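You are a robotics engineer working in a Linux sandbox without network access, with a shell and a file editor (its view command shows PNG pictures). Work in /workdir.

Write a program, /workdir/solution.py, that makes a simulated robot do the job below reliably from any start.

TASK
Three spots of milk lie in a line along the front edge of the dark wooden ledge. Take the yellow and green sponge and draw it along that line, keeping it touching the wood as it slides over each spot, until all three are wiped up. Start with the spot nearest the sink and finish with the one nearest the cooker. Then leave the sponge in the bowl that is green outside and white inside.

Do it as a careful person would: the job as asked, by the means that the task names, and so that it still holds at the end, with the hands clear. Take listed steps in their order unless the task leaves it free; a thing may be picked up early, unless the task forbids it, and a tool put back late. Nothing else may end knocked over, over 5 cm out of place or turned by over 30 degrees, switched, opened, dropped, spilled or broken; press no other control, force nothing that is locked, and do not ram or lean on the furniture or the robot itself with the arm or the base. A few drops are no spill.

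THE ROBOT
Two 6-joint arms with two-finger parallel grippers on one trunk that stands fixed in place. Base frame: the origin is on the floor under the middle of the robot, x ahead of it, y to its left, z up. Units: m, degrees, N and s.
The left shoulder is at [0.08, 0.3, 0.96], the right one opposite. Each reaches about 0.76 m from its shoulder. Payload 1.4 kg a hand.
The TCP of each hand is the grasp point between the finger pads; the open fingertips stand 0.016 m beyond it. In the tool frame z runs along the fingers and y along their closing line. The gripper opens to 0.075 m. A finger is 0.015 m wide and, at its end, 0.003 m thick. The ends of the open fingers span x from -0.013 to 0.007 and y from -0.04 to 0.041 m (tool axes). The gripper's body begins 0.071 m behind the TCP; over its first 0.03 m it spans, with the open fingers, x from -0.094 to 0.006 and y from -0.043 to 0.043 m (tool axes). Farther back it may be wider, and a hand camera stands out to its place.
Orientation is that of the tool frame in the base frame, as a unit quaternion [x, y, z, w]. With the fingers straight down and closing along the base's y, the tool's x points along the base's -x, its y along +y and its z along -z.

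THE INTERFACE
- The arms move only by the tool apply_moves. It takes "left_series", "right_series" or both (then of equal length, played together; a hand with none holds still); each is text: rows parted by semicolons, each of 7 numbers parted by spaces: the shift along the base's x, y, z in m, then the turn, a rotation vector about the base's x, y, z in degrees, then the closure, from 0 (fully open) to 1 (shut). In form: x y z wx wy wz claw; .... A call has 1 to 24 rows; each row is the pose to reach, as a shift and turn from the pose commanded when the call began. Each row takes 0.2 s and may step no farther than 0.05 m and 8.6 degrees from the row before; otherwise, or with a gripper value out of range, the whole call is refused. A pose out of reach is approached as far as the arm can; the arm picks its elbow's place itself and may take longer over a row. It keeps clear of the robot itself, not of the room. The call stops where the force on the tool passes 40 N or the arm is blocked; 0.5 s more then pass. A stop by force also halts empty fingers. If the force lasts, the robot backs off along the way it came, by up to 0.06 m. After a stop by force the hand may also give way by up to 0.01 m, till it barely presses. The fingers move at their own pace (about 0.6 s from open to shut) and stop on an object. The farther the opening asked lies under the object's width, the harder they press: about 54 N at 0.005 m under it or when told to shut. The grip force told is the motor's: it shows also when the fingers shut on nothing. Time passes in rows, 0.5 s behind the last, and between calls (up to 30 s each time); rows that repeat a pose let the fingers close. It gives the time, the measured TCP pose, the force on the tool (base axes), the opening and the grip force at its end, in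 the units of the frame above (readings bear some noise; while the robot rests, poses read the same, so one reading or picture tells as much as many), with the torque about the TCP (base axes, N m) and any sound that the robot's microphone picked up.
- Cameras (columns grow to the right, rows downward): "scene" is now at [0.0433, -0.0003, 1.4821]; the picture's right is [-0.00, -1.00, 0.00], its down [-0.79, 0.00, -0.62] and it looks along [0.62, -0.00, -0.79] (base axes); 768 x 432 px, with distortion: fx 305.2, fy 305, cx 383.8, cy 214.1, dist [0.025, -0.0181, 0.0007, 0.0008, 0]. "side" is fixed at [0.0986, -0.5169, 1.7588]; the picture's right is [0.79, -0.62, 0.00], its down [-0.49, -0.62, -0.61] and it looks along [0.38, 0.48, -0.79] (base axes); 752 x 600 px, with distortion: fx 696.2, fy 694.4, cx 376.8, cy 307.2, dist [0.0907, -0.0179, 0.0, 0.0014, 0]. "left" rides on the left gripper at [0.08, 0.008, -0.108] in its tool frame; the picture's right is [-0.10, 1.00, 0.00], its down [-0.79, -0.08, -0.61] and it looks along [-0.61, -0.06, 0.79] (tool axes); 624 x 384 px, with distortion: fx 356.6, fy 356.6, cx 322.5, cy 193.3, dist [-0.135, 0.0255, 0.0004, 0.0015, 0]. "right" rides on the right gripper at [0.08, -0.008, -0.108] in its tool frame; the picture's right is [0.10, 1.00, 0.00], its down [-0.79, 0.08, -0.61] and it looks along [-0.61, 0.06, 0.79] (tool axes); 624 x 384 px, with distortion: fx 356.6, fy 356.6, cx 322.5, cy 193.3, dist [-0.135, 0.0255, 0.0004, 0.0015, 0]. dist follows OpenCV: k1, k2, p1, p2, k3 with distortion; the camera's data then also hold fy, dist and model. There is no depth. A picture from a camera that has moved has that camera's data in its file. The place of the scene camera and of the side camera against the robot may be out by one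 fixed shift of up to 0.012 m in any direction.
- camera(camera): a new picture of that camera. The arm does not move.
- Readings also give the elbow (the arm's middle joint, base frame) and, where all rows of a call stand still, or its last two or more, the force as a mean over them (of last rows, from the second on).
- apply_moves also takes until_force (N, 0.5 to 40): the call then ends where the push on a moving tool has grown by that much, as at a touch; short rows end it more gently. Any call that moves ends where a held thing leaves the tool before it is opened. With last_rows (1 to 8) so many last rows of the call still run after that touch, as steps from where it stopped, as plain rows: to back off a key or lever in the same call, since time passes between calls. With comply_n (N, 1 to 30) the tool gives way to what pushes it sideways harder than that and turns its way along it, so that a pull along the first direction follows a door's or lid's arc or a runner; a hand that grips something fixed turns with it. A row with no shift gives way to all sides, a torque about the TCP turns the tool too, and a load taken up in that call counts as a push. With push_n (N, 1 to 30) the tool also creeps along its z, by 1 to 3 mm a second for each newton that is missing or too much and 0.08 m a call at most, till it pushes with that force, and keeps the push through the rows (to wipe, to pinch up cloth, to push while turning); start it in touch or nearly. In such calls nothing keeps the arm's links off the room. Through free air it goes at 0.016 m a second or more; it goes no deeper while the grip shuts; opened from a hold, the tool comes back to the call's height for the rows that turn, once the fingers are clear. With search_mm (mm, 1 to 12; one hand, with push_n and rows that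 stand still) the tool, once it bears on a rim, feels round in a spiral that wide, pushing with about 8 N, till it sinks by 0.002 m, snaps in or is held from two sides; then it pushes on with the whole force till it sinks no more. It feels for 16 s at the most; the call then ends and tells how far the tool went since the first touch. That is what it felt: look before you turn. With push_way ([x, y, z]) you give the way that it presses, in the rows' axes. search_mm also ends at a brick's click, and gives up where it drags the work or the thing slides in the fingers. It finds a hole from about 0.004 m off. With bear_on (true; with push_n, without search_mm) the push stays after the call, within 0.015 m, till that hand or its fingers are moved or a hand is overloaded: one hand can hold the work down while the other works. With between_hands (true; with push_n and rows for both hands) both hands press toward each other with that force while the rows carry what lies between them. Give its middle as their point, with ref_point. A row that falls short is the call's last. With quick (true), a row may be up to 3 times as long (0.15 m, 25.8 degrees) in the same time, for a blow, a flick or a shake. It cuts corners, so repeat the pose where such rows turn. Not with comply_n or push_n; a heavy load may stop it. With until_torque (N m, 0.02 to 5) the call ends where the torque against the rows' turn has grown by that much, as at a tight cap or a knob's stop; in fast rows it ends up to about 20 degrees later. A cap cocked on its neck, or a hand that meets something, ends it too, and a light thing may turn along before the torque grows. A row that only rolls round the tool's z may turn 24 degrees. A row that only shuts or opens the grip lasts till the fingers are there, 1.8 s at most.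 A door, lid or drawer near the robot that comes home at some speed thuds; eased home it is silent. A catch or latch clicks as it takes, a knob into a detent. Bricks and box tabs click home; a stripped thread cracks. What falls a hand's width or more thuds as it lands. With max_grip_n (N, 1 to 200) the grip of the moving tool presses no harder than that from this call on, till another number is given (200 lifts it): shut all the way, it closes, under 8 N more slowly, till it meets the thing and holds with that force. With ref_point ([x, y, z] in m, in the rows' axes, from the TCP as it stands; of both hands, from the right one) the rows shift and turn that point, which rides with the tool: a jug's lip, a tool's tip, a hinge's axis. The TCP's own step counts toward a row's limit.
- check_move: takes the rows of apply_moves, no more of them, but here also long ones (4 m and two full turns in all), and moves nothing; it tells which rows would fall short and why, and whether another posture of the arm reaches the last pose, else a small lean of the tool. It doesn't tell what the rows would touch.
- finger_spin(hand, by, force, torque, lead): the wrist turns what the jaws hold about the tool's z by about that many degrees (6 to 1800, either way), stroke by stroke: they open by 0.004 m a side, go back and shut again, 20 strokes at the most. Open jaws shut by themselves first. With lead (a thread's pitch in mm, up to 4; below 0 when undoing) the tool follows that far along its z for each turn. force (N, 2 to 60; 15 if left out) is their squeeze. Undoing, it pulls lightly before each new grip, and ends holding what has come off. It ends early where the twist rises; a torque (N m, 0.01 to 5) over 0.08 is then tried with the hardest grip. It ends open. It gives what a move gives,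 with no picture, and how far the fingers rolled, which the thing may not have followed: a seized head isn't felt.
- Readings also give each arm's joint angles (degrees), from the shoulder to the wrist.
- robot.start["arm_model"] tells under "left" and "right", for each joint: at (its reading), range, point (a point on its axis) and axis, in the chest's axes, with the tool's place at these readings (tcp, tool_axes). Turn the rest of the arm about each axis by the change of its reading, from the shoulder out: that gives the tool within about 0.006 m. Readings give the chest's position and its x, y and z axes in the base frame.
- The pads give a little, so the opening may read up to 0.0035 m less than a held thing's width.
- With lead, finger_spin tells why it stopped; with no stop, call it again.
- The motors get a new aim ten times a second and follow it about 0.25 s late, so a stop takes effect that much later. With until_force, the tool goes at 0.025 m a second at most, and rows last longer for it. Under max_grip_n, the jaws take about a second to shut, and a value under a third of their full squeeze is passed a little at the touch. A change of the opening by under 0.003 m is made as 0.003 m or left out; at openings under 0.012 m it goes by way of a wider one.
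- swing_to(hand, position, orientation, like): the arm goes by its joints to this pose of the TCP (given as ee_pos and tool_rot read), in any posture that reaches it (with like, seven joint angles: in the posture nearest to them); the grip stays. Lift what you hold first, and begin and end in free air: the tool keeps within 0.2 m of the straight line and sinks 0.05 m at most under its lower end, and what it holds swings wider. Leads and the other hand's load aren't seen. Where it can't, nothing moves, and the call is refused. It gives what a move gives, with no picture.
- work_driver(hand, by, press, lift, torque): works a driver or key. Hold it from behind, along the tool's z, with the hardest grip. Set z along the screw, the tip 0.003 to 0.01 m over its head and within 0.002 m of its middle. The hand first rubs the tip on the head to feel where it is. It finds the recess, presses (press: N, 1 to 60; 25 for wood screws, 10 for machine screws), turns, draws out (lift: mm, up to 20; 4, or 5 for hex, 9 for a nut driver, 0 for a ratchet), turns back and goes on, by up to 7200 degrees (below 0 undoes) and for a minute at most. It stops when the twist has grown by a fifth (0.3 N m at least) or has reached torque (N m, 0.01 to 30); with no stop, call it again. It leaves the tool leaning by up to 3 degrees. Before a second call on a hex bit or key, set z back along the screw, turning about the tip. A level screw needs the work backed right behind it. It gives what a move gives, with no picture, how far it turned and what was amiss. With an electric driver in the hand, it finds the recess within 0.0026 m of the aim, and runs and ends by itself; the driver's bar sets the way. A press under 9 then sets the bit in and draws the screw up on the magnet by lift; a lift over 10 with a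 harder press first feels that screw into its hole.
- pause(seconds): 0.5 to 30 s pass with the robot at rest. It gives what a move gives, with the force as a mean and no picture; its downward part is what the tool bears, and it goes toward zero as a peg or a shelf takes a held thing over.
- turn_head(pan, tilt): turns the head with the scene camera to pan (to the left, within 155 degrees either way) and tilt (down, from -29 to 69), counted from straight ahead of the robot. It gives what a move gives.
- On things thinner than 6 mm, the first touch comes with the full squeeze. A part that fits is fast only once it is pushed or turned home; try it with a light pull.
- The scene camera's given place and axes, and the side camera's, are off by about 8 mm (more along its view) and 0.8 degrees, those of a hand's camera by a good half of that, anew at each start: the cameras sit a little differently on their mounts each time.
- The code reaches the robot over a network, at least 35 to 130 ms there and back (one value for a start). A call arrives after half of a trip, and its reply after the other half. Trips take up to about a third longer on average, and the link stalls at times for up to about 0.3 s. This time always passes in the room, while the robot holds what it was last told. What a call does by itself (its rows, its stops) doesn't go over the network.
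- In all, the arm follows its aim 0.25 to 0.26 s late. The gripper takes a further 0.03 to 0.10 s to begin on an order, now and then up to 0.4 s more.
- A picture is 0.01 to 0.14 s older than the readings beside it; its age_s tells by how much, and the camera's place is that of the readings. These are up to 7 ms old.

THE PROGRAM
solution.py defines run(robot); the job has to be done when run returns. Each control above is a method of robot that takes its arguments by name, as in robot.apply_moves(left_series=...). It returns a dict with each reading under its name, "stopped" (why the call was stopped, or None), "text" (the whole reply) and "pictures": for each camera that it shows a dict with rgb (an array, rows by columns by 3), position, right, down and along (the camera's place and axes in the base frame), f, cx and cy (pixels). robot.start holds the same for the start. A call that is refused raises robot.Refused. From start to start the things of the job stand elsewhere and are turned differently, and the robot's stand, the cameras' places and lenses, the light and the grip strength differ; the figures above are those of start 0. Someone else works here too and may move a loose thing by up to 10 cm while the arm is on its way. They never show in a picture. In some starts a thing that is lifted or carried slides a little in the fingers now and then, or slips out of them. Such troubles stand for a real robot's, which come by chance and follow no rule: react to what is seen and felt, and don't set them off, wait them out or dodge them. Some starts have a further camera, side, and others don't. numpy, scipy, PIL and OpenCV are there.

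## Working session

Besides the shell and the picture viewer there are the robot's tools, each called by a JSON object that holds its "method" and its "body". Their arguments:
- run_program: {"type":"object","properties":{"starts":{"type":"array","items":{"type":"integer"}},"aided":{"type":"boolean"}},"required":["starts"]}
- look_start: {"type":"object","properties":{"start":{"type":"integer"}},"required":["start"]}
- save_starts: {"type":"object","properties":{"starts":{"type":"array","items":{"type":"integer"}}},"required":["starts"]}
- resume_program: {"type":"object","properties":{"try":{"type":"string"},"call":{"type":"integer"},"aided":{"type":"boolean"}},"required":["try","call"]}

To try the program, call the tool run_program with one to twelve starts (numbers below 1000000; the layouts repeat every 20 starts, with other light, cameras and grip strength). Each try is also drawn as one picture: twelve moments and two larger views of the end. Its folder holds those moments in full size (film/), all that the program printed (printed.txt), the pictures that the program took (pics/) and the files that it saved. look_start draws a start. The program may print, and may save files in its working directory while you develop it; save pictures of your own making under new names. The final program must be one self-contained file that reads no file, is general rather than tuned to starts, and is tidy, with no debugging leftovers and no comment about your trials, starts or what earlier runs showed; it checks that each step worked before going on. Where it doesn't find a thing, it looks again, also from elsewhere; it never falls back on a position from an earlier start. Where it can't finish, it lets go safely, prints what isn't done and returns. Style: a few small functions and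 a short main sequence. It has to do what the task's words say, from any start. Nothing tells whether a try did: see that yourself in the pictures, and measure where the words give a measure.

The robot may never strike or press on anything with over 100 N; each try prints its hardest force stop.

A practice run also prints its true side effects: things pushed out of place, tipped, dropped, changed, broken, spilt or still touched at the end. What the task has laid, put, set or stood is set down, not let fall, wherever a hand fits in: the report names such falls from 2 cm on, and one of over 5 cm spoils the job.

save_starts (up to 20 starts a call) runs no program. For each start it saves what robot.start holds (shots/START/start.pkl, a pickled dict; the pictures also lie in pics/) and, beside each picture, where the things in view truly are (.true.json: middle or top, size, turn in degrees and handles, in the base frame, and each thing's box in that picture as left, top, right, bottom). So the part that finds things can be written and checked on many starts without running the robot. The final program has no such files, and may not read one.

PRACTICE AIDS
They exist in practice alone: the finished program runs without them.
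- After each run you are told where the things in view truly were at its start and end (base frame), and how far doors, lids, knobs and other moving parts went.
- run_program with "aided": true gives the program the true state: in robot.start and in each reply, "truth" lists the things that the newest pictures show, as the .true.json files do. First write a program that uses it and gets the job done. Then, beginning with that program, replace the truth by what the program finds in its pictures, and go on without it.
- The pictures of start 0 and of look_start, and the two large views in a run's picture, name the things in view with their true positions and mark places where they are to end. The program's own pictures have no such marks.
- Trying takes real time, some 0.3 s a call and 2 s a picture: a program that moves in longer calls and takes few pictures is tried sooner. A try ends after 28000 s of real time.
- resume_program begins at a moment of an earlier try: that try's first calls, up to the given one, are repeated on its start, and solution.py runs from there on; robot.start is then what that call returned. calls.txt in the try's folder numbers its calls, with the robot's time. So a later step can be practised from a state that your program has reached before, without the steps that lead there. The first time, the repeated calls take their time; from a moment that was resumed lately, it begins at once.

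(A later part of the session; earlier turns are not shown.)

```bash
cd /workdir; sed -n 1,480p solution.py
```

```text
"""Wipe three spots of milk off the ledge with the sponge, then leave the sponge in the green bowl.

The left arm wipes and the right arm serves the bowl; the sponge changes hands by being laid on the
ledge. The head camera finds the things, and each hand's own camera guides its fingers round the sponge.
"""
import itertools
import math
from collections import namedtuple

import cv2
import numpy as np
from scipy.optimize import least_squares
from scipy.spatial.transform import Rotation

LEDGE_Z = 0.91
SPONGE_SIZE = np.array([0.098, 0.066, 0.035])
PAD_Z = 0.0085           # where the green pad begins, above the sponge's middle
BOWL_RADIUS = 0.074
RIM_Z = LEDGE_Z + 0.068
JAW = 0.075
UP = np.array([0.0, 0.0, 1.0])

Pose = namedtuple("Pose", "p R")
Sponge = namedtuple("Sponge", "p yaw rest")      # p: on the ledge under its middle; rest: its roll, 0 with the pad up


class Setback(Exception):
    """A step did not work; the job goes on from a fresh look."""


# ---------------------------------------------------------------- geometry

def turn(axes, *degrees):
    """Rotations about the named axes; the angles may be arrays."""
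    angles = np.stack(np.broadcast_arrays(*degrees), -1)
    flat = Rotation.from_euler(axes, angles.reshape(-1, len(axes)), degrees=True).as_matrix()
    return flat.reshape(angles.shape[:-1] + (3, 3))


def rotvec(R):
    return Rotation.from_matrix(R).as_rotvec(degrees=True)


def from_rotvec(w):
    return Rotation.from_rotvec(w, degrees=True).as_matrix()


def tool(yaw, lean, roll=0.0):
    """Fingers down, leaning forward by lean, then rolled about the heading and turned to yaw."""
    return turn("ZXY", yaw, roll, -lean) * [-1, 1, -1]


def tool_angles(R):
    yaw, roll, back = Rotation.from_matrix(R * [-1, 1, -1]).as_euler("ZXY", degrees=True)
    return np.array([yaw, -back, roll])


def rotate(R, v):
    return np.einsum("...ij,...j->...i", R, v)


def moved(pose, shift):
    return Pose(pose.p + shift, pose.R)


def heading(yaw):
    return np.array([math.cos(math.radians(yaw)), math.sin(math.radians(yaw)), 0.0])


def bearing(way):
    return math.degrees(math.atan2(way[1], way[0]))


def on_ledge(point):
    return np.array([point[0], point[1], LEDGE_Z])


def flat_distance(a, b):
    return np.linalg.norm((np.asarray(a) - b)[..., :2], axis=-1)


def combinations(*choices):
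    """Every way to pick one value from each of the choices, as one row for each choice."""
    return np.array(list(itertools.product(*choices))).T


def cube(reach, count):
    return combinations(*[np.linspace(-reach, reach, count)] * 3).T


def flat_shifts(reach, count):
    return combinations(*[np.linspace(-reach, reach, count)] * 2, [0]).T


def sponge_pose(sponge):
    return Pose(sponge.p + UP * sponge_size(sponge.rest)[2] / 2, turn("ZX", sponge.yaw, sponge.rest))


def sponge_size(rest):
    """Length, width and height of the sponge as it lies."""
    return np.abs(turn("x", rest)) @ SPONGE_SIZE


# ---------------------------------------------------------------- pictures

class View:
    """A picture with its camera model; mount replaces the camera's given pose."""

    def __init__(self, picture, mount=None):
        self.rgb = picture["rgb"].astype(np.float32)
        axes = np.column_stack([picture[k] for k in ("right", "down", "along")])
        self.pose = mount or Pose(np.array(picture["position"], float), axes)
        self.focal = np.array([picture["f"], picture.get("fy", picture["f"])])
        self.centre = np.array([picture["cx"], picture["cy"]])
        self.dist = picture.get("dist", np.zeros(5))

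    def project(self, points):
        local = (points - self.pose.p) @ self.pose.R
        x, y = np.moveaxis(local[..., :2] / np.maximum(local[..., 2:], 1e-3), -1, 0)
        k1, k2, p1, p2, k3 = self.dist
        r = np.minimum(x * x + y * y, 2.5)
        gain = 1 + r * (k1 + r * (k2 + r * k3))
        bent = [x * gain + 2 * p1 * x * y + p2 * (r + 2 * x * x), y * gain + p1 * (r + 2 * y * y) + 2 * p2 * x * y]
        return np.stack(bent, -1) * self.focal + self.centre

    def sample(self, image, points, beyond=cv2.BORDER_CONSTANT):
        """The image's values at a two-dimensional array of points in space."""
        uv = self.project(points).astype(np.float32)
        return cv2.remap(image, uv[..., 0], uv[..., 1], cv2.INTER_LINEAR, borderMode=beyond)

    def colours(self, grey=None):
        """Masks of green and yellow; a hand camera is balanced on grey points, the head's on the bright parts."""
        smooth = cv2.GaussianBlur(self.rgb, (0, 0), 0.8)
        log = np.log(smooth + 6)
        tint = np.dstack([log[..., 1] - log[..., 0], log[..., 1] - log[..., 2]])
        if grey is None:
            neutral = tint[(self.rgb.max(2) < 240) & (self.rgb.mean(2) > np.percentile(self.rgb.mean(2), 70))]
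            washed_out = np.False_
        else:
            neutral = self.sample(tint, grey[None])[0]
            washed_out = (smooth[..., :2].min(2) > 235) & (tint[..., 1] > 0.06)
        over_red, over_blue = np.moveaxis(tint - np.median(neutral, axis=0), -1, 0)
        green = (over_red > 0.13) & (over_red + over_blue > 0.17)
        yellow = (over_red > -0.28) & (over_blue > np.maximum(0.25 - over_red, 0.32 + over_red))
        return (green & ~washed_out).astype(np.uint8), (yellow & ~green | washed_out).astype(np.uint8)

    def glare(self, coloured):
        """The colourless rest of overexposed patches that are for a good part coloured."""
        labels = cv2.connectedComponents((self.rgb[..., 1] > 240).astype(np.uint8))[1]
        share = np.bincount(labels.ravel(), coloured.ravel()) / np.bincount(labels.ravel()).clip(1)
        return ((share > 0.3)[labels] & (labels > 0) & (coloured == 0)).astype(np.uint8)


def table_grid(z, step=0.002):
    """Points at height z over the space before the robot."""
    x, y = np.meshgrid(np.arange(0.28, 0.84, step), np.arange(-0.56, 0.62, step), indexing="ij")
    return np.dstack([x, y, np.full(x.shape, z)])


def blobs(mask):
    count, labels, stats, _ = cv2.connectedComponentsWithStats(mask.astype(np.uint8))
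    return [labels == i for i in range(1, count) if stats[i, cv2.CC_STAT_AREA] > 20]


def finger_edges():
    """Points on the edges of the open fingers, and the edges' directions, in the tool frame."""
    outer = [(6, 3.1, 14), (6, 4.8, 4), (6, 6.2, -4), (6, 8, -12), (6, 15.8, -30), (6, 23.3, -49), (6, 24.1, -57)]
    inner = [(-9.2, 0, 13), (-21.1, 0, 0), (-29.3, 0, -15), (-37.3, 0, -30), (-49.4, 0, -45)]
    root, tip = [(6, 3, -59.5), (6, 21, -59.5)], [(6, 0, 16), (6, 3, 16)]
    points, ways = [], []
    for (line, count), side in itertools.product(((outer, 5), (inner, 7), (root, 10), (tip, 4)), (1, -1)):
        line = (np.array(line) / 1000 + [0, JAW / 2, 0]) * [1, side, 1]
        for a, b in zip(line, line[1:]):
            points += [a + (b - a) * (k + 0.5) / count for k in range(count)]
            ways += [(b - a) / np.linalg.norm(b - a)] * count
    return np.array(points), np.array(ways)


def fit_mount(view):
    """The hand camera's true pose in the tool frame, from where it sees the open fingers."""
    points, ways = finger_edges()
    along = view.project(points + 0.001 * ways) - view.project(points)
    tx, ty = (along / np.linalg.norm(along, axis=1, keepdims=True)).T[..., None]
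    shift = np.zeros(3)
    for blur, reach, count in ((2.0, 0.016, 21), (1.2, 0.0018, 7), (1.2, 0.0006, 7)):
        r, g, b = cv2.split(cv2.GaussianBlur(np.log(view.rgb + 12), (0, 0), blur))
        image = np.dstack([(r + g + b) / 3, 2 * (r - b), 2 * (r - g)]) * blur / 8
        shifts = shift + cube(reach, count)
        gx, gy = (view.sample(cv2.Sobel(image, -1, *d), points - shifts[:, None]) for d in ((1, 0), (0, 1)))
        edge = np.maximum(np.linalg.norm(gx * ty - gy * tx, axis=2) - np.linalg.norm(gx * tx + gy * ty, axis=2), 0)
        shift = shifts[(edge / (edge + 0.05)).mean(1).argmax()]
    return Pose(view.pose.p + shift, view.pose.R)


def sponge_slab(low, high):
    """Surface points of the sponge between two heights, in its own frame."""
    corner, edge = 0.008, 0.003
    angle = np.radians(np.arange(7.5, 360, 15))
    way = np.column_stack([np.cos(angle), np.sin(angle)])
    rings = []
    for z in (low, low + edge / 3, low + edge, high - edge, high - edge / 3, high):
        inset = edge - math.sqrt(max(edge ** 2 - max(abs(z) - SPONGE_SIZE[2] / 2 + edge, 0) ** 2, 0))
        ring = np.sign(way) * (SPONGE_SIZE[:2] / 2 - corner) + way * (corner - inset)
        rings.append(np.column_stack([ring, np.full(len(ring), z)]))
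    return np.vstack(rings)


class SpongeFit:
    """Lays the sponge's outline, and that of its layer nearer the camera, on the picture's colours."""

    def __init__(self, view, grey=None):
        green, yellow = view.colours(grey)
        count, labels = cv2.connectedComponents(cv2.dilate(green | yellow, np.ones((5, 5), np.uint8)))
        may_be_pad = np.bincount(labels[yellow > 0], minlength=count) > 15
        may_be_pad[labels[0]] = True             # its foam may lie beyond the picture's top
        green &= may_be_pad[labels]
        white, half = view.glare(green | yellow), SPONGE_SIZE[2] / 2
        self.view = view
        self.mask = cv2.morphologyEx(green | yellow | white, cv2.MORPH_CLOSE, np.ones((3, 3), np.uint8))
        self.whole = sponge_slab(-half, half), self.signed_distance(self.mask)
        self.pad = sponge_slab(PAD_Z, half), self.signed_distance(green | white)
        self.foam = sponge_slab(-half, PAD_Z), self.signed_distance(yellow | white)

    @staticmethod
    def signed_distance(mask):
        """Pixels to the mask's border; where the picture's edge cuts the mask, that edge counts as border."""
        mask = np.pad(mask[1:-1, 1:-1], 1)
        inside, outside = (np.minimum(cv2.distanceTransform(m, cv2.DIST_L2, 5), 500) for m in (mask, 1 - mask))
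        return cv2.GaussianBlur(np.where(mask > 0, 0.5 - inside, outside - 0.5), (0, 0), 0.7)

    def outlines(self, pose):
        layer = self.pad if (self.view.pose.p - pose.p) @ pose.R[:, 2] > PAD_Z else self.foam
        for points, distance in (self.whole, layer):
            uv = self.view.project(points @ pose.R.T + pose.p)
            hull = cv2.convexHull(uv.astype(np.float32), returnPoints=False).ravel()
            hull = np.r_[hull, hull[0]]
            way = np.r_[0, np.cumsum(np.linalg.norm(np.diff(uv[hull], axis=0), axis=1))]
            marks = np.linspace(0, way[-1], 70, endpoint=False)
            yield np.column_stack([np.interp(marks, way, c) for c in points[hull].T]), distance

    def misfit(self, outlines, R, places):
        """Pixels from each outline point to its colour's border, for each of the places."""
        return np.hstack([self.view.sample(d, o @ R.T + places[:, None], cv2.BORDER_REPLICATE) for o, d in outlines])

    def mismatch(self, pose, shifts):
        """For each shift of the pose: the misfit's size, four pixels more outside the picture, and what is inside."""
        outlines, places = list(self.outlines(pose)), pose.p + shifts
        points = np.vstack([outline for outline, _ in outlines]) @ pose.R.T + places[:, None]
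        inside = self.view.sample(np.ones_like(self.mask), points)
        return np.abs(self.misfit(outlines, pose.R, places)) + 4 * (1 - inside), inside

    def search(self, guesses, shifts, blur):
        """The best of the guessed poses, each tried with all shifts."""
        costs = np.array([np.minimum(self.mismatch(pose, shifts)[0], blur).mean(1) for pose in guesses])
        guess, shift = np.unravel_index(costs.argmin(), costs.shape)
        return moved(guesses[guess], shifts[shift])

    def refine(self, guess, shift_spread, turn_spread, pixels):
        """The fitted pose, and the share of its outline in the picture that lies on the borders."""
        spread, x = np.r_[shift_spread, turn_spread], np.zeros(6)

        def posed(x):
            return Pose(guess.p + x[:3] * spread[:3], from_rotvec(x[3:] * spread[3:]) @ guess.R)

        def residuals(x, outlines, scale):
            pose = posed(x)
            e = self.misfit(outlines, pose.R, pose.p[None])[0] / scale
            return np.r_[e / np.sqrt(1 + e * e), 0.7 * x]

        def slopes(x, *args):
            steps = 0.03 * np.eye(6)
            return np.column_stack([(residuals(x + d, *args) - residuals(x - d, *args)) / 0.06 for d in steps])

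        for scale in (4 * pixels, 2 * pixels, pixels):
            outlines = list(self.outlines(posed(x)))
            x = least_squares(residuals, x, slopes, args=(outlines, scale), max_nfev=15).x
        errors, inside = self.mismatch(posed(x), np.zeros((1, 3)))
        return posed(x), np.mean(errors < 1.5 * pixels) / max(inside.mean(), 0.6)


def find_sponge(view, bowl):
    """The sponge as it lies on the ledge, on whichever side, or None."""
    fit, grid = SpongeFit(view), table_grid(LEDGE_Z + 0.025)
    green, yellow = (view.sample(mask, grid) > 0 for mask in view.colours())
    shifts = flat_shifts(0.016, 9)
    best, best_share = None, 0.65
    for blob in blobs(view.sample(fit.mask, grid) & (flat_distance(grid, bowl) > BOWL_RADIUS + 0.008)):
        if not 600 < blob.sum() < 5000 or (blob & yellow).sum() < 40:
            continue
        place, green_share = on_ledge(grid[blob].mean(0)), green[blob].mean()
        for rest in (0 if green_share > 0.4 else 180, 90):
            guesses = [sponge_pose(Sponge(place, yaw, rest)) for yaw in range(0, 360 if rest == 90 else 180, 10)]
            pose, share = fit.refine(fit.search(guesses, shifts, 4), [0.02, 0.02, 1e-4], [0.1, 0.1, 15], 1.5)
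            if share > best_share and flat_distance(pose.p, bowl) > BOWL_RADIUS:
                best, best_share = Sponge(on_ledge(pose.p), bearing(pose.R[:, 0]), rest), share
    return best


def track_sponge(view, pose):
    """How far sideways of this pose the held sponge is, by the foam and pad at its near end; None if hidden."""
    across, up = combinations(np.linspace(-1.4, 1.4, 15), np.linspace(-1.75, 1.75, 8))
    inside, beside = np.maximum(np.abs(across), np.abs(up)) < 0.95, np.abs(across) > 1.1
    top = np.column_stack([0.007 * up - 0.04, 0.031 * across, np.full(len(up), 0.014)])
    end = np.column_stack([np.full(len(up), -SPONGE_SIZE[0] / 2), 0.031 * across, 0.013 * up - 0.0045])
    shifts = flat_shifts(0.05, 51)
    green, yellow = (view.sample(mask.astype(np.float32), pose.p + face @ pose.R.T + shifts[:, None])
                     for mask, face in zip(view.colours(), (top, end)))
    foam = yellow[:, inside].mean(1) - yellow[:, ~inside].mean(1)
    score = foam + green[:, inside].mean(1) - green[:, beside].mean(1)
    best = score > score.max() - 0.02
    return shifts[best].mean(0) if foam[best].max() > 0.4 else None


def rearranged(before, now, place):
    """Whether green or yellow shows near the place where the earlier picture had none."""
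    grid = table_grid(LEDGE_Z + 0.02)
    old, new = (view.sample(np.maximum(*view.colours()), grid) for view in (before, now))
    fresh = cv2.erode(new, np.ones((3, 3), np.uint8)) > cv2.dilate(old, np.ones((5, 5), np.uint8))
    return fresh[flat_distance(grid, place) < 0.12].sum() > 30


def find_bowl(view):
    """The middle of the bowl's rim, a circle with white within and green below it, or None."""
    grid = table_grid(RIM_Z)
    green = view.colours()[0]
    light = np.log(view.rgb.min(2) + 10)
    white = ((view.rgb.min(2) > 0.75 * view.rgb.max(2)) & (view.rgb.min(2) > 60)).astype(np.float32)
    near = cv2.dilate(view.sample(green, grid), np.ones((41, 41), np.uint8), iterations=2) > 0
    centres = grid[::2, ::2][near[::2, ::2]][:32000]
    ways = np.array([heading(a) for a in range(0, 360, 6)])
    for _ in range(2):
        if not len(centres):
            return None
        inner, outer = (centres[:, None] + ways * (BOWL_RADIUS + d) for d in (-0.004, 0.004))
        step = np.clip(view.sample(light, inner) - view.sample(light, outer), 0, 0.5) * 2 * view.sample(white, inner)
        crescent = (step * view.sample(green.astype(np.float32), outer)).mean(1)
        score = step.mean(1) + 2 * crescent
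        best = score.argmax()
        centre, centres = centres[best], centres[best] + flat_shifts(0.004, 9)
    return centre if crescent[best] > 0.06 and score[best] > 0.45 else None


def sponge_in_bowl(view, bowl):
    grid = table_grid(RIM_Z)
    green, yellow = view.colours()
    return (view.sample(green | yellow, grid)[flat_distance(grid, bowl) < BOWL_RADIUS - 0.006] > 0).mean() > 0.2


def find_milk(view):
    """White patches with darker wood all round them, as arrays of their points, the leftmost first."""
    grid = table_grid(LEDGE_Z)
    top = view.sample(view.rgb, grid)
    pale = top.min(2)
    ground = cv2.medianBlur(pale.astype(np.uint8), 61).astype(np.float32)
    patches = []
    for blob in blobs((pale > 1.4 * ground + 12) & (pale > 0.7 * top.max(2))):
        inner, outer = (cv2.dilate(blob.astype(np.uint8), np.ones((k, k), np.uint8)) > 0 for k in (7, 21))
        around = np.percentile(pale[outer & ~inner], 90)
        if around < 0.66 * np.median(pale[blob]) and np.ptp(grid[blob], axis=0).max() < 0.1:
            patches.append(grid[blob])
    return sorted(patches, key=lambda patch: -patch[:, 1].mean())


def find_spots(view):
    """The middles of the three spots in a line, from the sink on the left to the cooker, or None."""
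    def unevenness(line):
        return flat_distance(line[1], line.mean(0))

    middles = [(patch.min(0) + patch.max(0)) / 2 for patch in find_milk(view) if len(patch) > 200]
    lines = [line for line in map(np.array, itertools.combinations(middles, 3))
             if np.ptp(line[:, 0]) < 0.06 and np.ptp(line[:, 1]) < 0.4 and unevenness(line) < 0.02]
    return min(lines, key=unevenness, default=None)


# ---------------------------------------------------------------- the arms

# Balls (x, y, z, radius) in the tool frame that cover the open hand: first its fingertips, last its camera.
HAND = np.array([(x, side * y, z, r) for x, y, z, r in [
    (0.007, 0.040, 0.016, 0), (-0.013, 0.040, 0.016, 0), (0.006, 0.046, -0.012, 0), (0.006, 0.054, -0.03, 0),
    (0.006, 0.062, -0.05, 0), (0.006, 0.062, -0.07, 0), (-0.035, 0.045, -0.02, 0), (-0.06, 0.055, -0.05, 0),
    (-0.094, 0.062, -0.075, 0), (0.04, 0, -0.12, 0.01), (0.092, 0.008, -0.124, 0.018)] for side in (1, -1)])
FINGER_GREY = np.array([(0.006, y, z) for y in (-0.048, -0.044, 0.044, 0.048) for z in np.linspace(-0.05, -0.03, 8)])


def bowl_gap(points, bowl, hollow=False):
    """How far the points are from the bowl, taken as a half ball."""
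    out, up = flat_distance(points, bowl), points[..., 2] - RIM_Z
    wall = np.hypot(out, up) - BOWL_RADIUS
    if hollow:
        return np.where(up > 0, np.hypot(out - BOWL_RADIUS, up), np.abs(wall))
    return np.where(up > 0, np.hypot(np.maximum(out - BOWL_RADIUS, 0), up), wall)


class Arm:
    """One arm. Poses are given as the head camera sees the room; offset and twist lead from there to the readings."""

    def __init__(self, robot, side):
        self.robot, self.side, self.reply = robot, side, robot.start
        self.offset, self.twist = np.zeros(3), np.eye(3)
        self.aim, self.claw = self.reading, 0.0
        self.held, self.first_force = None, 0.0
        self.learn_links(robot.start["arm_model"][side], np.array(robot.start["chest position"]))
        picture = robot.start["pictures"].get(side) or self.picture()
        given, hand = View(picture).pose, self.reading
        self.mount = fit_mount(View(picture, Pose(hand.R.T @ (given.p - hand.p), hand.R.T @ given.R)))
        self.home = Pose(np.array([0.25, 0.48, 1.02]), tool(30, 20)) if side == "left" else \
            Pose(np.array([0.27, -0.40, 1.02]), tool(-10, 20))

    def learn_links(self, model, chest):
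        point, swing_axis = np.array(model["point"]) + chest, np.array(model["axis"][5])
        hand = Pose(np.array(model["tcp"]) + chest, np.array(model["tool_axes"]).T)
        wrist = point[5] + swing_axis * ((point[6] - point[5]) @ swing_axis)
        self.base, self.shoulder = np.r_[point[0, :2], point[1, 2]], flat_distance(point[0], point[1])
        self.links = np.linalg.norm([point[3] - point[1], point[4] - point[3], wrist - point[4]], axis=1)
        self.wrist = hand.R.T @ (wrist - hand.p)
        at, limits = (np.array(model[key])[[1, 3, 4, 5, 6]] for key in ("at", "range"))
        self.limits = limits + (self.joints(hand)[0] - at)[:, None]

    def joints(self, pose):
        """Angles of the five joints beyond the first, and how much the arm lacks of full stretch."""
        upper, fore, last = self.links
        wrist = pose.p + rotate(pose.R, self.wrist) - self.base
        far = np.hypot(wrist[..., 0], wrist[..., 1])
        out, x, z = wrist * [1, 1, 0] / far[..., None], pose.R[..., 0], pose.R[..., 2]
        pitch = np.arctan2((z * out).sum(-1), -z[..., 2])
        swing = np.arcsin(np.clip((z * np.cross(UP, out)).sum(-1), -1, 1))
        roll = np.arccos(np.clip(-(x * out).sum(-1) * np.cos(pitch) - x[..., 2] * np.sin(pitch), -1, 1))
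        r, h = far - self.shoulder - last * np.sin(pitch), wrist[..., 2] + last * np.cos(pitch)
        bend = np.arccos(np.clip((r * r + h * h - upper ** 2 - fore ** 2) / (2 * upper * fore), -1, 1))
        lift = np.arctan2(r, h) - np.arctan2(fore * np.sin(bend), upper + fore * np.cos(bend))
        angles = np.stack(np.broadcast_arrays(lift, bend, np.pi - pitch - lift - bend, swing, roll), -1)
        return np.degrees(angles), upper + fore - np.hypot(r, h)

    def inward(self, point):
        way = (self.base - point) * [1, 1, 0]
        return way / np.linalg.norm(way, axis=-1, keepdims=True)

    def room(self, pose, bowl, hollow=False, floor=None):
        """What these poses have to spare, in metres, of reach and of clearance; below zero they won't do."""
        angles, slack = self.joints(self.as_read(pose))
        spare = np.minimum(angles - self.limits[:, 0], self.limits[:, 1] - angles).min(-1) - 3
        points = pose.p[..., None, :] + HAND[:, :3] @ np.swapaxes(pose.R, -1, -2)
        heights = points[..., 2] - HAND[:, 3]
        clear = heights[..., -2:].min(-1) - LEDGE_Z - 0.008 if floor is None else heights.min(-1) - floor
        if bowl is not None:
            clear = np.minimum(clear, (bowl_gap(points, bowl, hollow) - HAND[:, 3]).min(-1))
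        return np.minimum(np.minimum(slack - 0.005, spare * 0.002), clear)

    @property
    def reading(self):
        return Pose(np.array(self.reply[self.side + "_ee_pos"]),
                    Rotation.from_quat(self.reply[self.side + "_tool_rot"]).as_matrix())

    @property
    def pose(self):
        return Pose(self.reading.p - self.offset, self.twist @ self.reading.R)

    @property
    def lag(self):
        return self.reading.p - self.aim.p

    @property
    def grip_force(self):
        return self.reply[self.side + "_gripper_force"]

    @property
    def gripping(self):
        return self.grip_force > 2 and self.reply[self.side + "_gripper_width"] > 0.008

    @property
    def firm(self):
        """The foam pushes back less once the sponge has slid towards the fingertips."""
        return self.grip_force > 0.6 * self.first_force

    def as_read(self, pose):
        return Pose(pose.p + self.offset, self.twist.T @ pose.R)

    def picture(self):
        return self.robot.camera(camera=self.side)["pictures"][self.side]
```

```bash
cd /workdir; sed -n 480,951p solution.py
```

```text
    def play(self, poses, patience=4):
        """Sends readings' poses as rows; a stop or a lost sponge is a setback."""
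        part, rest = poses[:22], poses[22:]
        rows = [np.r_[pose.p - self.aim.p, rotvec(pose.R @ self.aim.R.T), self.claw] for pose in part]
        series = "; ".join(" ".join(f"{value:.5f}" for value in row) for row in rows)
        self.reply = self.robot.apply_moves(**{self.side + "_series": series})
        stopped = self.reply["stopped"]
        self.aim = self.reading if stopped else part[-1]
        if self.held and not self.gripping:
            self.held = None
            raise Setback("the sponge slipped out of the fingers")
        if stopped:
            if "left the tool" not in stopped or not patience:       # foam that gives way can pass for leaving
                raise Setback(stopped)
            at = np.argmin([np.linalg.norm(pose.p - self.aim.p) for pose in part])
            rest, patience = between(self.aim, part[at], 0.02) + poses[at + 1:], patience - 1
        if rest:
            self.play(rest, patience)

    def move(self, *goals, step=0.03):
        self.play(through([self.aim] + [self.as_read(goal) for goal in goals], step))

    def settle(self, goal):
        """Moves to the goal and makes up for what the soft joints leave it short by."""
        self.move(goal, step=0.015)
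        goal = self.as_read(goal)
        for _ in range(3):
            miss = goal.p - self.reading.p
            if np.linalg.norm(miss) < 0.0025 or np.linalg.norm(self.aim.p + miss - goal.p) > 0.02:
                break
            self.play([moved(self.aim, 0.85 * miss)] * 2)

    def travel(self, goal, bowl, floor):
        """Moves to the goal by the shortest way that is within reach and clear of the bowl and the floor height."""
        start = self.pose
        if np.linalg.norm(self.lag) > 0.016 or np.linalg.norm(rotvec(self.aim.R.T @ self.reading.R)) > 5:
            self.aim = self.reading

        def detours(pose):
            return [[]] + [[moved(pose, UP * up + self.inward(pose.p) * back)]
                           for up, back in ((0.03, 0.04), (0, 0.08), (0.05, 0.1), (0.03, 0.16))]

        def merit(way):
            poses = Pose(*map(np.array, zip(*through([start] + way, 0.015))))
            room = self.room(poses, bowl, floor=floor)
            if self.held and bowl is not None:
                room = np.minimum(room, bowl_gap(held_corners(poses, self.held), bowl).min(-1))
            return -np.maximum(0.015 - room, 0).sum() - 0.002 * len(room)

        self.move(*max((a + b + [goal] for a in detours(start) for b in detours(goal)), key=merit))

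    def set_jaws(self, width):
        self.claw = 1 - width / JAW
        self.play([self.aim])

    def sight(self, sponge, reach):
        """Sees the sponge with the hand camera, and so learns where the hand truly is."""
        lying, hand = sponge_pose(sponge), self.pose
        fit = SpongeFit(View(self.picture(), self.mount), FINGER_GREY)
        guess = Pose(hand.R.T @ (lying.p - hand.p), self.reading.R.T @ lying.R)
        seen, share = fit.refine(fit.search([guess], cube(reach, 19), 15), [0.02] * 3, [4] * 3, 1.5)
        R = lying.R @ seen.R.T
        offset, twist = self.reading.p - lying.p + R @ seen.p, R @ self.reading.R.T
        if share < 0.5 or np.linalg.norm(rotvec(twist)) > 11 or np.linalg.norm(offset) > 0.055:
            self.offset, self.twist = np.zeros(3), np.eye(3)
            raise Setback("the sponge does not lie where it was seen")
        self.offset, self.twist = offset, twist


def between(a, b, step):
    """Poses from a (left out) to b, close enough to be rows."""
    first, last = tool_angles(a.R), tool_angles(b.R)
    count = max(1, math.ceil(np.linalg.norm(b.p - a.p) / step), math.ceil(np.abs(last - first).sum() / 7))
    shares = np.arange(1, count + 1)[:, None] / count
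    return [Pose(*pair) for pair in zip(a.p + (b.p - a.p) * shares, tool(*(first + (last - first) * shares).T))]


def through(corners, step):
    return [pose for a, b in zip(corners, corners[1:]) for pose in between(a, b, step)]


# ---------------------------------------------------------------- choosing grips and places

LIFT = 0.03
Grip = namedtuple("Grip", "p R ready cost")      # the tool's pose against the lying sponge; arrays hold many
Held = namedtuple("Held", "grip sponge")         # with the sponge as it lay when it was taken
Transfer = namedtuple("Transfer", "cost arm held place yaw")


def pinches(sponge):
    """Grips across the sponge's width; from their ready places the fingers come in along their length."""
    lean, roll, back = combinations((0, 10, 18, 24, 30, 34, 38, 42, 45), (0, -5, 5), (0, 0.01, 0.02))
    R, top = tool(0, lean, roll), sponge_size(sponge.rest)[2]
    tips = 0.2 * top
    p = np.column_stack([-0.004 - back, 0 * back, tips - np.abs(roll) * 0.0003 - (R[:, 2] @ HAND[:4, :3].T).min(1)])
    cost = np.abs(roll) / 8 + back / 0.025 + np.abs(lean - 28) / 60 + np.maximum(lean - 38, 0) / 12
    return Grip(p, R, drawn_back(Pose(p, R), top - tips + 0.006).p, cost)


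def presses(sponge):
    """Both fingertips on the sponge's back, best beyond its middle so that it does not roll over when dragged."""
    lean, skew, beyond = combinations((20, 30, 38, 45, 52), (0, -25, 25), (0.09, 0, -0.2))
    R, (_, width, top) = tool(90 + skew, lean), sponge_size(sponge.rest)
    p = np.outer(beyond, [0, width, 0]) + UP * (top - 0.021) - R @ [0.007, 0, 0.016]
    return Grip(p, R, p + UP * 0.029, np.abs(lean - 30) / 60 + np.abs(skew) / 50 + 12 * (0.15 - beyond) ** 2)


def nth(grips, index):
    return Grip(*(field[index] for field in grips))


def hand_at(grip, place, yaw, pitch=0.0):
    """The tool's pose that has the sponge over this place, its far end raised by pitch."""
    R, middle = turn("ZY", yaw, -pitch), UP * SPONGE_SIZE[2] / 2
    return Pose(place + middle + rotate(R, grip.p - middle), R @ grip.R)


def held_sponge(hand, held):
    """The pose of the held sponge's middle."""
    R = hand.R @ held.grip.R.T
    return Pose(hand.p + rotate(R, UP * sponge_size(held.sponge.rest)[2] / 2 - held.grip.p),
                R @ turn("x", held.sponge.rest))


def held_corners(hand, held):
    pose = held_sponge(hand, held)
    return pose.p[..., None, :] + cube(0.47, 2) * SPONGE_SIZE @ np.swapaxes(pose.R, -1, -2)


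def poised(grip, place, yaw):
    """The tool's pose with the fingertips just over the sponge."""
    return hand_at(grip._replace(p=grip.ready), place, yaw)


def drawn_back(pose, height):
    along = pose.R[..., 2]
    return moved(pose, along / along[..., 2:] * height)


def raised(arm, pose):
    return moved(pose, UP * LIFT + arm.inward(pose.p) * 0.03)


def lookout(arm, ready):
    """A pose above and behind the ready one, from which the hand camera has the sponge well in view."""
    back = arm.inward(ready.p) + np.cross(UP, ready.R[..., 1])
    return moved(ready, UP * 0.025 + 0.03 * back / np.linalg.norm(back, axis=-1, keepdims=True))


def strain(room):
    """The cost of having little room."""
    return np.where(room < 0, np.inf, 4000 * np.maximum(0.025 - room, 0) ** 2)


def grasp_cost(arm, grips, place, yaw, bowl):
    """The cost of taking or laying the sponge at this place and yaw."""
    grasp, ready = hand_at(grips, place, yaw), poised(grips, place, yaw)
    stages = grasp, ready, lookout(arm, ready), raised(arm, grasp)
    return grips.cost + strain(np.min([arm.room(stage, bowl) for stage in stages], axis=0))


def stroke(spots, yaw):
    """The sponge's places from before the first spot to beyond the last."""
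    way = (spots[-1] - spots[0]) / np.linalg.norm(spots[-1] - spots[0])
    lead = way * (0.085 + 0.0004 * abs(yaw))
    return np.array([spots[0] - lead, *spots, spots[-1] + 0.8 * lead])


def wipe_costs(arm, grips, spots, bowl):
    """The costs of wiping with these grips, and the sponge's yaw for each row of them."""
    yaws = np.array([0, -10, -20, -30])
    rooms = [arm.room(hand_at(grips, stroke(spots, yaw)[:, None], yaw), bowl).min(0) for yaw in yaws]
    return strain(np.array(rooms)) + np.abs(yaws)[:, None] / 100, yaws


def in_bowl(grips, bowl, yaw, pitch):
    """The tool's poses with the sponge just over the rim, and with it resting in the bowl."""
    over = bowl + UP * (0.022 + 0.0007 * pitch)
    return hand_at(grips, over, yaw, pitch), hand_at(grips, bowl - UP * 0.042, yaw, pitch)


def bowl_costs(arm, grips, bowl):
    """The costs of serving the bowl with these grips, and the sponge's yaw and pitch for each row of them."""
    ways = combinations((0, -20, 20), (0, 5, 10, 15, 20)).T + [bearing(-arm.inward(bowl)), 0]
    costs = [strain(np.min([arm.room(pose, bowl, hollow=True) for pose in in_bowl(grips, bowl, *way)], axis=0))
             + way[1] / 25 + abs(way[0] - ways[0, 0]) / 100 for way in ways]
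    return np.reshape(costs, (len(ways), -1)), ways


def grasps(arm, grips, scene, use_cost=0):
    """The ways to take the sponge where it lies, from either end, each with its cost; the cheapest first."""
    sponge = scene.sponge
    ends = sponge._replace(yaw=(sponge.yaw + 180) % 360 - 180), \
        sponge._replace(yaw=sponge.yaw % 360 - 180, rest=-sponge.rest)
    costs = [grasp_cost(arm, grips, end.p, end.yaw, scene.bowl) + use_cost for end in ends]
    ways = [(cost, Held(nth(grips, i), end)) for end, row in zip(ends, costs) for i, cost in enumerate(row)]
    return sorted(ways, key=lambda way: way[0])


def handover_places(taker, use_cost, scene, origin):
    """Free places on the ledge, with yaws, and what it costs the taker to get the sponge from each."""
    x, y, yaw = combinations(scene.spots[:, 0].mean() + np.array([-0.03, -0.01, 0.02, 0.05, 0.08]),
                             np.arange(-0.16, 0.17, 0.02), range(-60, 61, 10))
    places = np.column_stack([x, y, np.full(len(x), LEDGE_Z)])
    free = flat_distance(places, scene.bowl) > 0.15
    for spot in scene.milk:
        free &= flat_distance(places, spot) > 0.105
    places, yaw = places[free], yaw[free]
    usable = np.isfinite(use_cost)
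    grips = nth(pinches(scene.sponge), usable)
    costs = grasp_cost(taker, grips, places[:, None], yaw[:, None], scene.bowl) + use_cost[usable]
    return places, yaw, costs.min(1, initial=np.inf) + 2 * flat_distance(places, origin)


def best_handover(giver, grip, offers, bowl):
    """The cheapest of these places that the giver can serve with this grip: cost, place and yaw."""
    places, yaws, costs = offers
    costs = costs + grasp_cost(giver, grip, places, yaws, bowl)
    if not np.isfinite(costs).any():
        return np.inf, None, None
    return costs.min(), places[costs.argmin()], yaws[costs.argmin()]


def best_transfer(arms, grips, scene, offers):
    """The cheapest way to bring the sponge to one of these places."""
    plans = []
    for arm in arms:
        for cost, held in grasps(arm, grips, scene)[:24]:
            lay_cost, place, yaw = best_handover(arm, held.grip, offers, scene.bowl)
            plans.append(Transfer(cost - held.grip.cost + lay_cost, arm, held, place, yaw))
    return min(plans, key=lambda plan: plan.cost)


# ---------------------------------------------------------------- the steps

SQUEEZE = 0.5            # the share of its width that the gripped sponge keeps
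PRESS = 0.011            # how far the wiping arm aims below where the wood stops it
EXTRA_STEP_COST, DRAG_COST = 0.7, 0.4
HEAD_ANGLES = ((5, 52), (-10, 56), (20, 48), (5, 60))
Scene = namedtuple("Scene", "sponge bowl spots milk view")


def survey(robot, spots):
    """Finds the things, turning the head if one is missing. The sponge is None once it is in the bowl."""
    for pan, tilt in HEAD_ANGLES:
        robot.turn_head(pan=pan, tilt=tilt)
        view = head_view(robot)
        bowl, line = find_bowl(view), find_spots(view) if spots is None else spots
        if bowl is None or line is None:
            continue
        milk = [p.mean(0) for p in find_milk(view) if flat_distance(line, p.mean(0)).min() < 0.05]
        sponge = find_sponge(view, bowl)
        if sponge or sponge_in_bowl(view, bowl):
            return Scene(sponge, bowl, line, milk, view)
    raise Setback("the sponge, the bowl or the three spots cannot be seen")


def head_view(robot):
    return View(robot.camera(camera="scene")["pictures"]["scene"])


def approach(arm, held, scene):
    """Brings the open fingers just over the sponge, guided by the hand camera; returns the pose of the grip."""
    (grip, sponge), bowl = held, scene.bowl
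    grasp, ready = hand_at(grip, sponge.p, sponge.yaw), poised(grip, sponge.p, sponge.yaw)
    arm.travel(lookout(arm, ready), bowl, LEDGE_Z + sponge_size(sponge.rest)[2] + 0.015)
    arm.sight(sponge, 0.045)
    if min(arm.room(pose, bowl) for pose in (ready, grasp)) < -0.003:
        raise Setback("the sponge is out of reach for this grip")
    for _ in range(4):
        arm.settle(ready)
        arm.sight(sponge, 0.014)
        if abs((arm.pose.p - ready.p) @ ready.R[:, 1]) < (JAW - sponge_size(sponge.rest)[1]) / 2 - 0.0025:
            break
    if rearranged(scene.view, head_view(arm.robot), sponge.p):
        raise Setback("something has been moved, at or near the sponge")
    return grasp


def take(arm, held, scene):
    """Pinches the sponge and lifts it."""
    for _ in range(3):
        grasp = approach(arm, held, scene)
        arm.move(grasp, step=0.01)
        if arm.lag[2] < 0.01:                    # with more, a finger may have landed on the sponge
            break
    arm.settle(grasp)
    arm.set_jaws(SQUEEZE * sponge_size(held.sponge.rest)[1])
    if not arm.gripping:
        raise Setback("the fingers did not get the sponge")
    arm.held, arm.first_force = held, arm.grip_force
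    arm.move(moved(grasp, UP * 0.015))
    arm.settle(raised(arm, grasp))


def drag(arm, held, place, yaw, scene):
    """Slides the sponge to the place under both fingertips."""
    press = approach(arm, held, scene)
    arm.set_jaws(0.055)
    arm.move(press, step=0.008)
    trim = arm.inward(press.p) * 0.018           # a pressing arm gives way outward
    arm.move(moved(press, trim), moved(hand_at(held.grip, place, yaw), trim), step=0.008)
    arm.move(moved(arm.pose, UP * 0.015), step=0.015)


def withdraw(arm, bowl):
    """Opens the fingers, draws them back and parks the arm."""
    arm.held = None
    if arm.claw:
        arm.set_jaws(JAW)
    if flat_distance(arm.pose.p, arm.home.p) > 0.03:
        clear = drawn_back(arm.pose, SPONGE_SIZE[2])
        arm.move(clear, raised(arm, clear), step=0.015)
        arm.travel(arm.home, bowl, LEDGE_Z + 0.075)


def lay(arm, place, yaw, bowl):
    """Sets the held sponge down on the ledge and parks the arm."""
    down = hand_at(arm.held.grip, place, yaw)
    arm.travel(raised(arm, down), bowl, LEDGE_Z + 0.015)
    try:
        arm.move(moved(down, UP * 0.01), step=0.015)
        arm.settle(down)
    finally:
        withdraw(arm, bowl)


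def align(arm, view, most=0.06):
    """Sets the arm's offset right by where the head camera sees the held sponge."""
    shift = track_sponge(view, held_sponge(arm.pose, arm.held))
    if shift is not None and np.linalg.norm(shift) < most:
        arm.offset = arm.offset - shift


def lane(arm, scene):
    """Poses that carry the sponge past the milk, as far behind it as the arm reaches."""
    for back, pitch in itertools.product((0.095, 0.08, 0.06, 0.04, 0.02, 0), (0, 5, 10)):
        places = scene.spots[[-1, 0]] + [[back, -0.04, LIFT], [back, 0.06, LIFT]]
        poses = [hand_at(arm.held.grip, p + UP * 0.0005 * pitch, bearing(-arm.inward(p)), pitch) for p in places]
        if min(arm.room(pose, scene.bowl) for pose in poses) > 0.008:
            break
    return poses


def touch_down(arm, pose):
    """Lowers the sponge till the wood holds the hand back."""
    arm.move(pose, step=0.006)
    for _ in range(12):
        if arm.lag[2] > PRESS + 0.001:
            return
        arm.play([moved(arm.aim, UP * -0.004)] * 2)
    raise Setback("the sponge did not meet the wood")


def slide(arm, corners):
    """Draws the sponge along the wood in short stretches, each aimed to keep it pressed and on its line."""
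    for count, pose in enumerate(through(corners, 0.045)):
        arm.offset = arm.offset + UP * (arm.pose.p - pose.p)[2]
        if count % 2 == 0:
            align(arm, head_view(arm.robot), 0.03)
        arm.move(moved(pose, [-arm.lag[0], 0, -PRESS]), step=0.01)


def wipe(arm, scene):
    """Draws the held sponge over the three spots in one stroke, from the sink to the cooker."""
    costs, yaws = wipe_costs(arm, arm.held.grip, scene.spots, scene.bowl)
    yaw = yaws[costs[:, 0].argmin()]
    corners = [hand_at(arm.held.grip, place, yaw) for place in stroke(scene.spots, yaw)]
    behind = lane(arm, scene)
    arm.travel(behind[0], scene.bowl, LEDGE_Z + 0.015)
    arm.move(behind[1], moved(corners[0], UP * LIFT))
    arm.settle(moved(corners[0], UP * 0.015))
    align(arm, head_view(arm.robot))
    touch_down(arm, corners[0])
    slide(arm, corners)
    arm.move(moved(arm.pose, UP * 0.01), raised(arm, arm.pose), step=0.015)


def serve(arm, bowl):
    """Sets the held sponge down in the bowl, once the bowl is seen to be right under it."""
    for _ in range(3):
        costs, ways = bowl_costs(arm, arm.held.grip, bowl)
        if not np.isfinite(costs).any() or not arm.firm:
            break
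        over, down = in_bowl(arm.held.grip, bowl, *ways[costs[:, 0].argmin()])
        arm.travel(over, bowl, LEDGE_Z + 0.015)
        arm.settle(over)
        view = head_view(arm.robot)
        before, bowl = bowl, find_bowl(view)
        if bowl is None:
            break
        if flat_distance(bowl, before) < 0.015:
            if arm.firm:
                align(arm, view)
            arm.settle(moved(over, bowl - before))
            arm.move(moved(down, bowl - before), step=0.008)
            return withdraw(arm, bowl)
    raise Setback("the bowl cannot be served with this grip")


def wiping_costs(arm, scene):
    return wipe_costs(arm, pinches(scene.sponge), scene.spots, scene.bowl)[0].min(0)


def serving_costs(arm, scene):
    return bowl_costs(arm, pinches(scene.sponge), scene.bowl)[0].min(0)


def fetch(arm, other, scene, use_cost):
    """Takes the sponge with a grip fit for its use and returns True, or else moves it to a handier place."""
    sponge = scene.sponge
    cost, held = grasps(arm, pinches(sponge), scene, use_cost)[0]
    offers = handover_places(arm, use_cost, scene, sponge.p)
    later = np.full(len(use_cost), offers[2].min(initial=np.inf) + EXTRA_STEP_COST)
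    relays = handover_places(other, later, scene, sponge.p)
    carry = best_transfer((arm, other), pinches(sponge), scene, offers)
    pull = best_transfer((arm, other), presses(sponge), scene, [np.concatenate(both) for both in zip(offers, relays)])
    if cost < min(carry.cost, pull.cost + DRAG_COST) + EXTRA_STEP_COST:
        take(arm, held, scene)
        return True
    if carry.cost < pull.cost + DRAG_COST:
        take(carry.arm, carry.held, scene)
        lay(carry.arm, carry.place, carry.yaw, scene.bowl)
    elif np.isfinite(pull.cost):
        drag(pull.arm, pull.held, pull.place, pull.yaw, scene)
    else:
        raise Setback("neither arm can get at the sponge")
    return False


def hand_over(giver, taker, scene):
    """Lays the sponge where the other arm can best take it for the bowl."""
    bowl = find_bowl(head_view(giver.robot))
    scene = scene._replace(milk=[], bowl=scene.bowl if bowl is None or flat_distance(bowl, scene.bowl) > 0.12 else bowl)
    offers = handover_places(taker, serving_costs(taker, scene), scene, giver.pose.p)
    cost, place, yaw = best_handover(giver, giver.held.grip, offers, scene.bowl)
    if not np.isfinite(cost):
        place, yaw = scene.spots[-1], 0
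    lay(giver, place, yaw, scene.bowl)


def clear_hands(arms, scene):
    """Lays down what is still held and parks both arms, so that the head camera sees the whole ledge."""
    for arm in arms:
        if arm.held:
            lay(arm, arm.held.sponge.p, arm.held.sponge.yaw, scene.bowl)
        withdraw(arm, scene and scene.bowl)


def run(robot):
    arms = left, right = Arm(robot, "left"), Arm(robot, "right")
    scene, strokes = None, 0
    for rounds_left in reversed(range(16)):
        try:
            clear_hands(arms, scene)
            scene = survey(robot, scene and scene.spots)
            if scene.sponge is None or not rounds_left:
                break
            if strokes == 0 or scene.milk and strokes < 3:
                if fetch(left, right, scene, wiping_costs(left, scene)):
                    wipe(left, scene)
                    strokes += 1
                    hand_over(left, right, scene)
            elif fetch(right, left, scene, serving_costs(right, scene)):
                serve(right, scene.bowl)
        except (Setback, robot.Refused) as setback:
            print("Setback:", setback)
    if not scene or scene.milk or not strokes:
        print("Not done: the milk is not all wiped up.")
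    if not scene or scene.sponge:
        print("Not done: the sponge is not in the bowl.")
```

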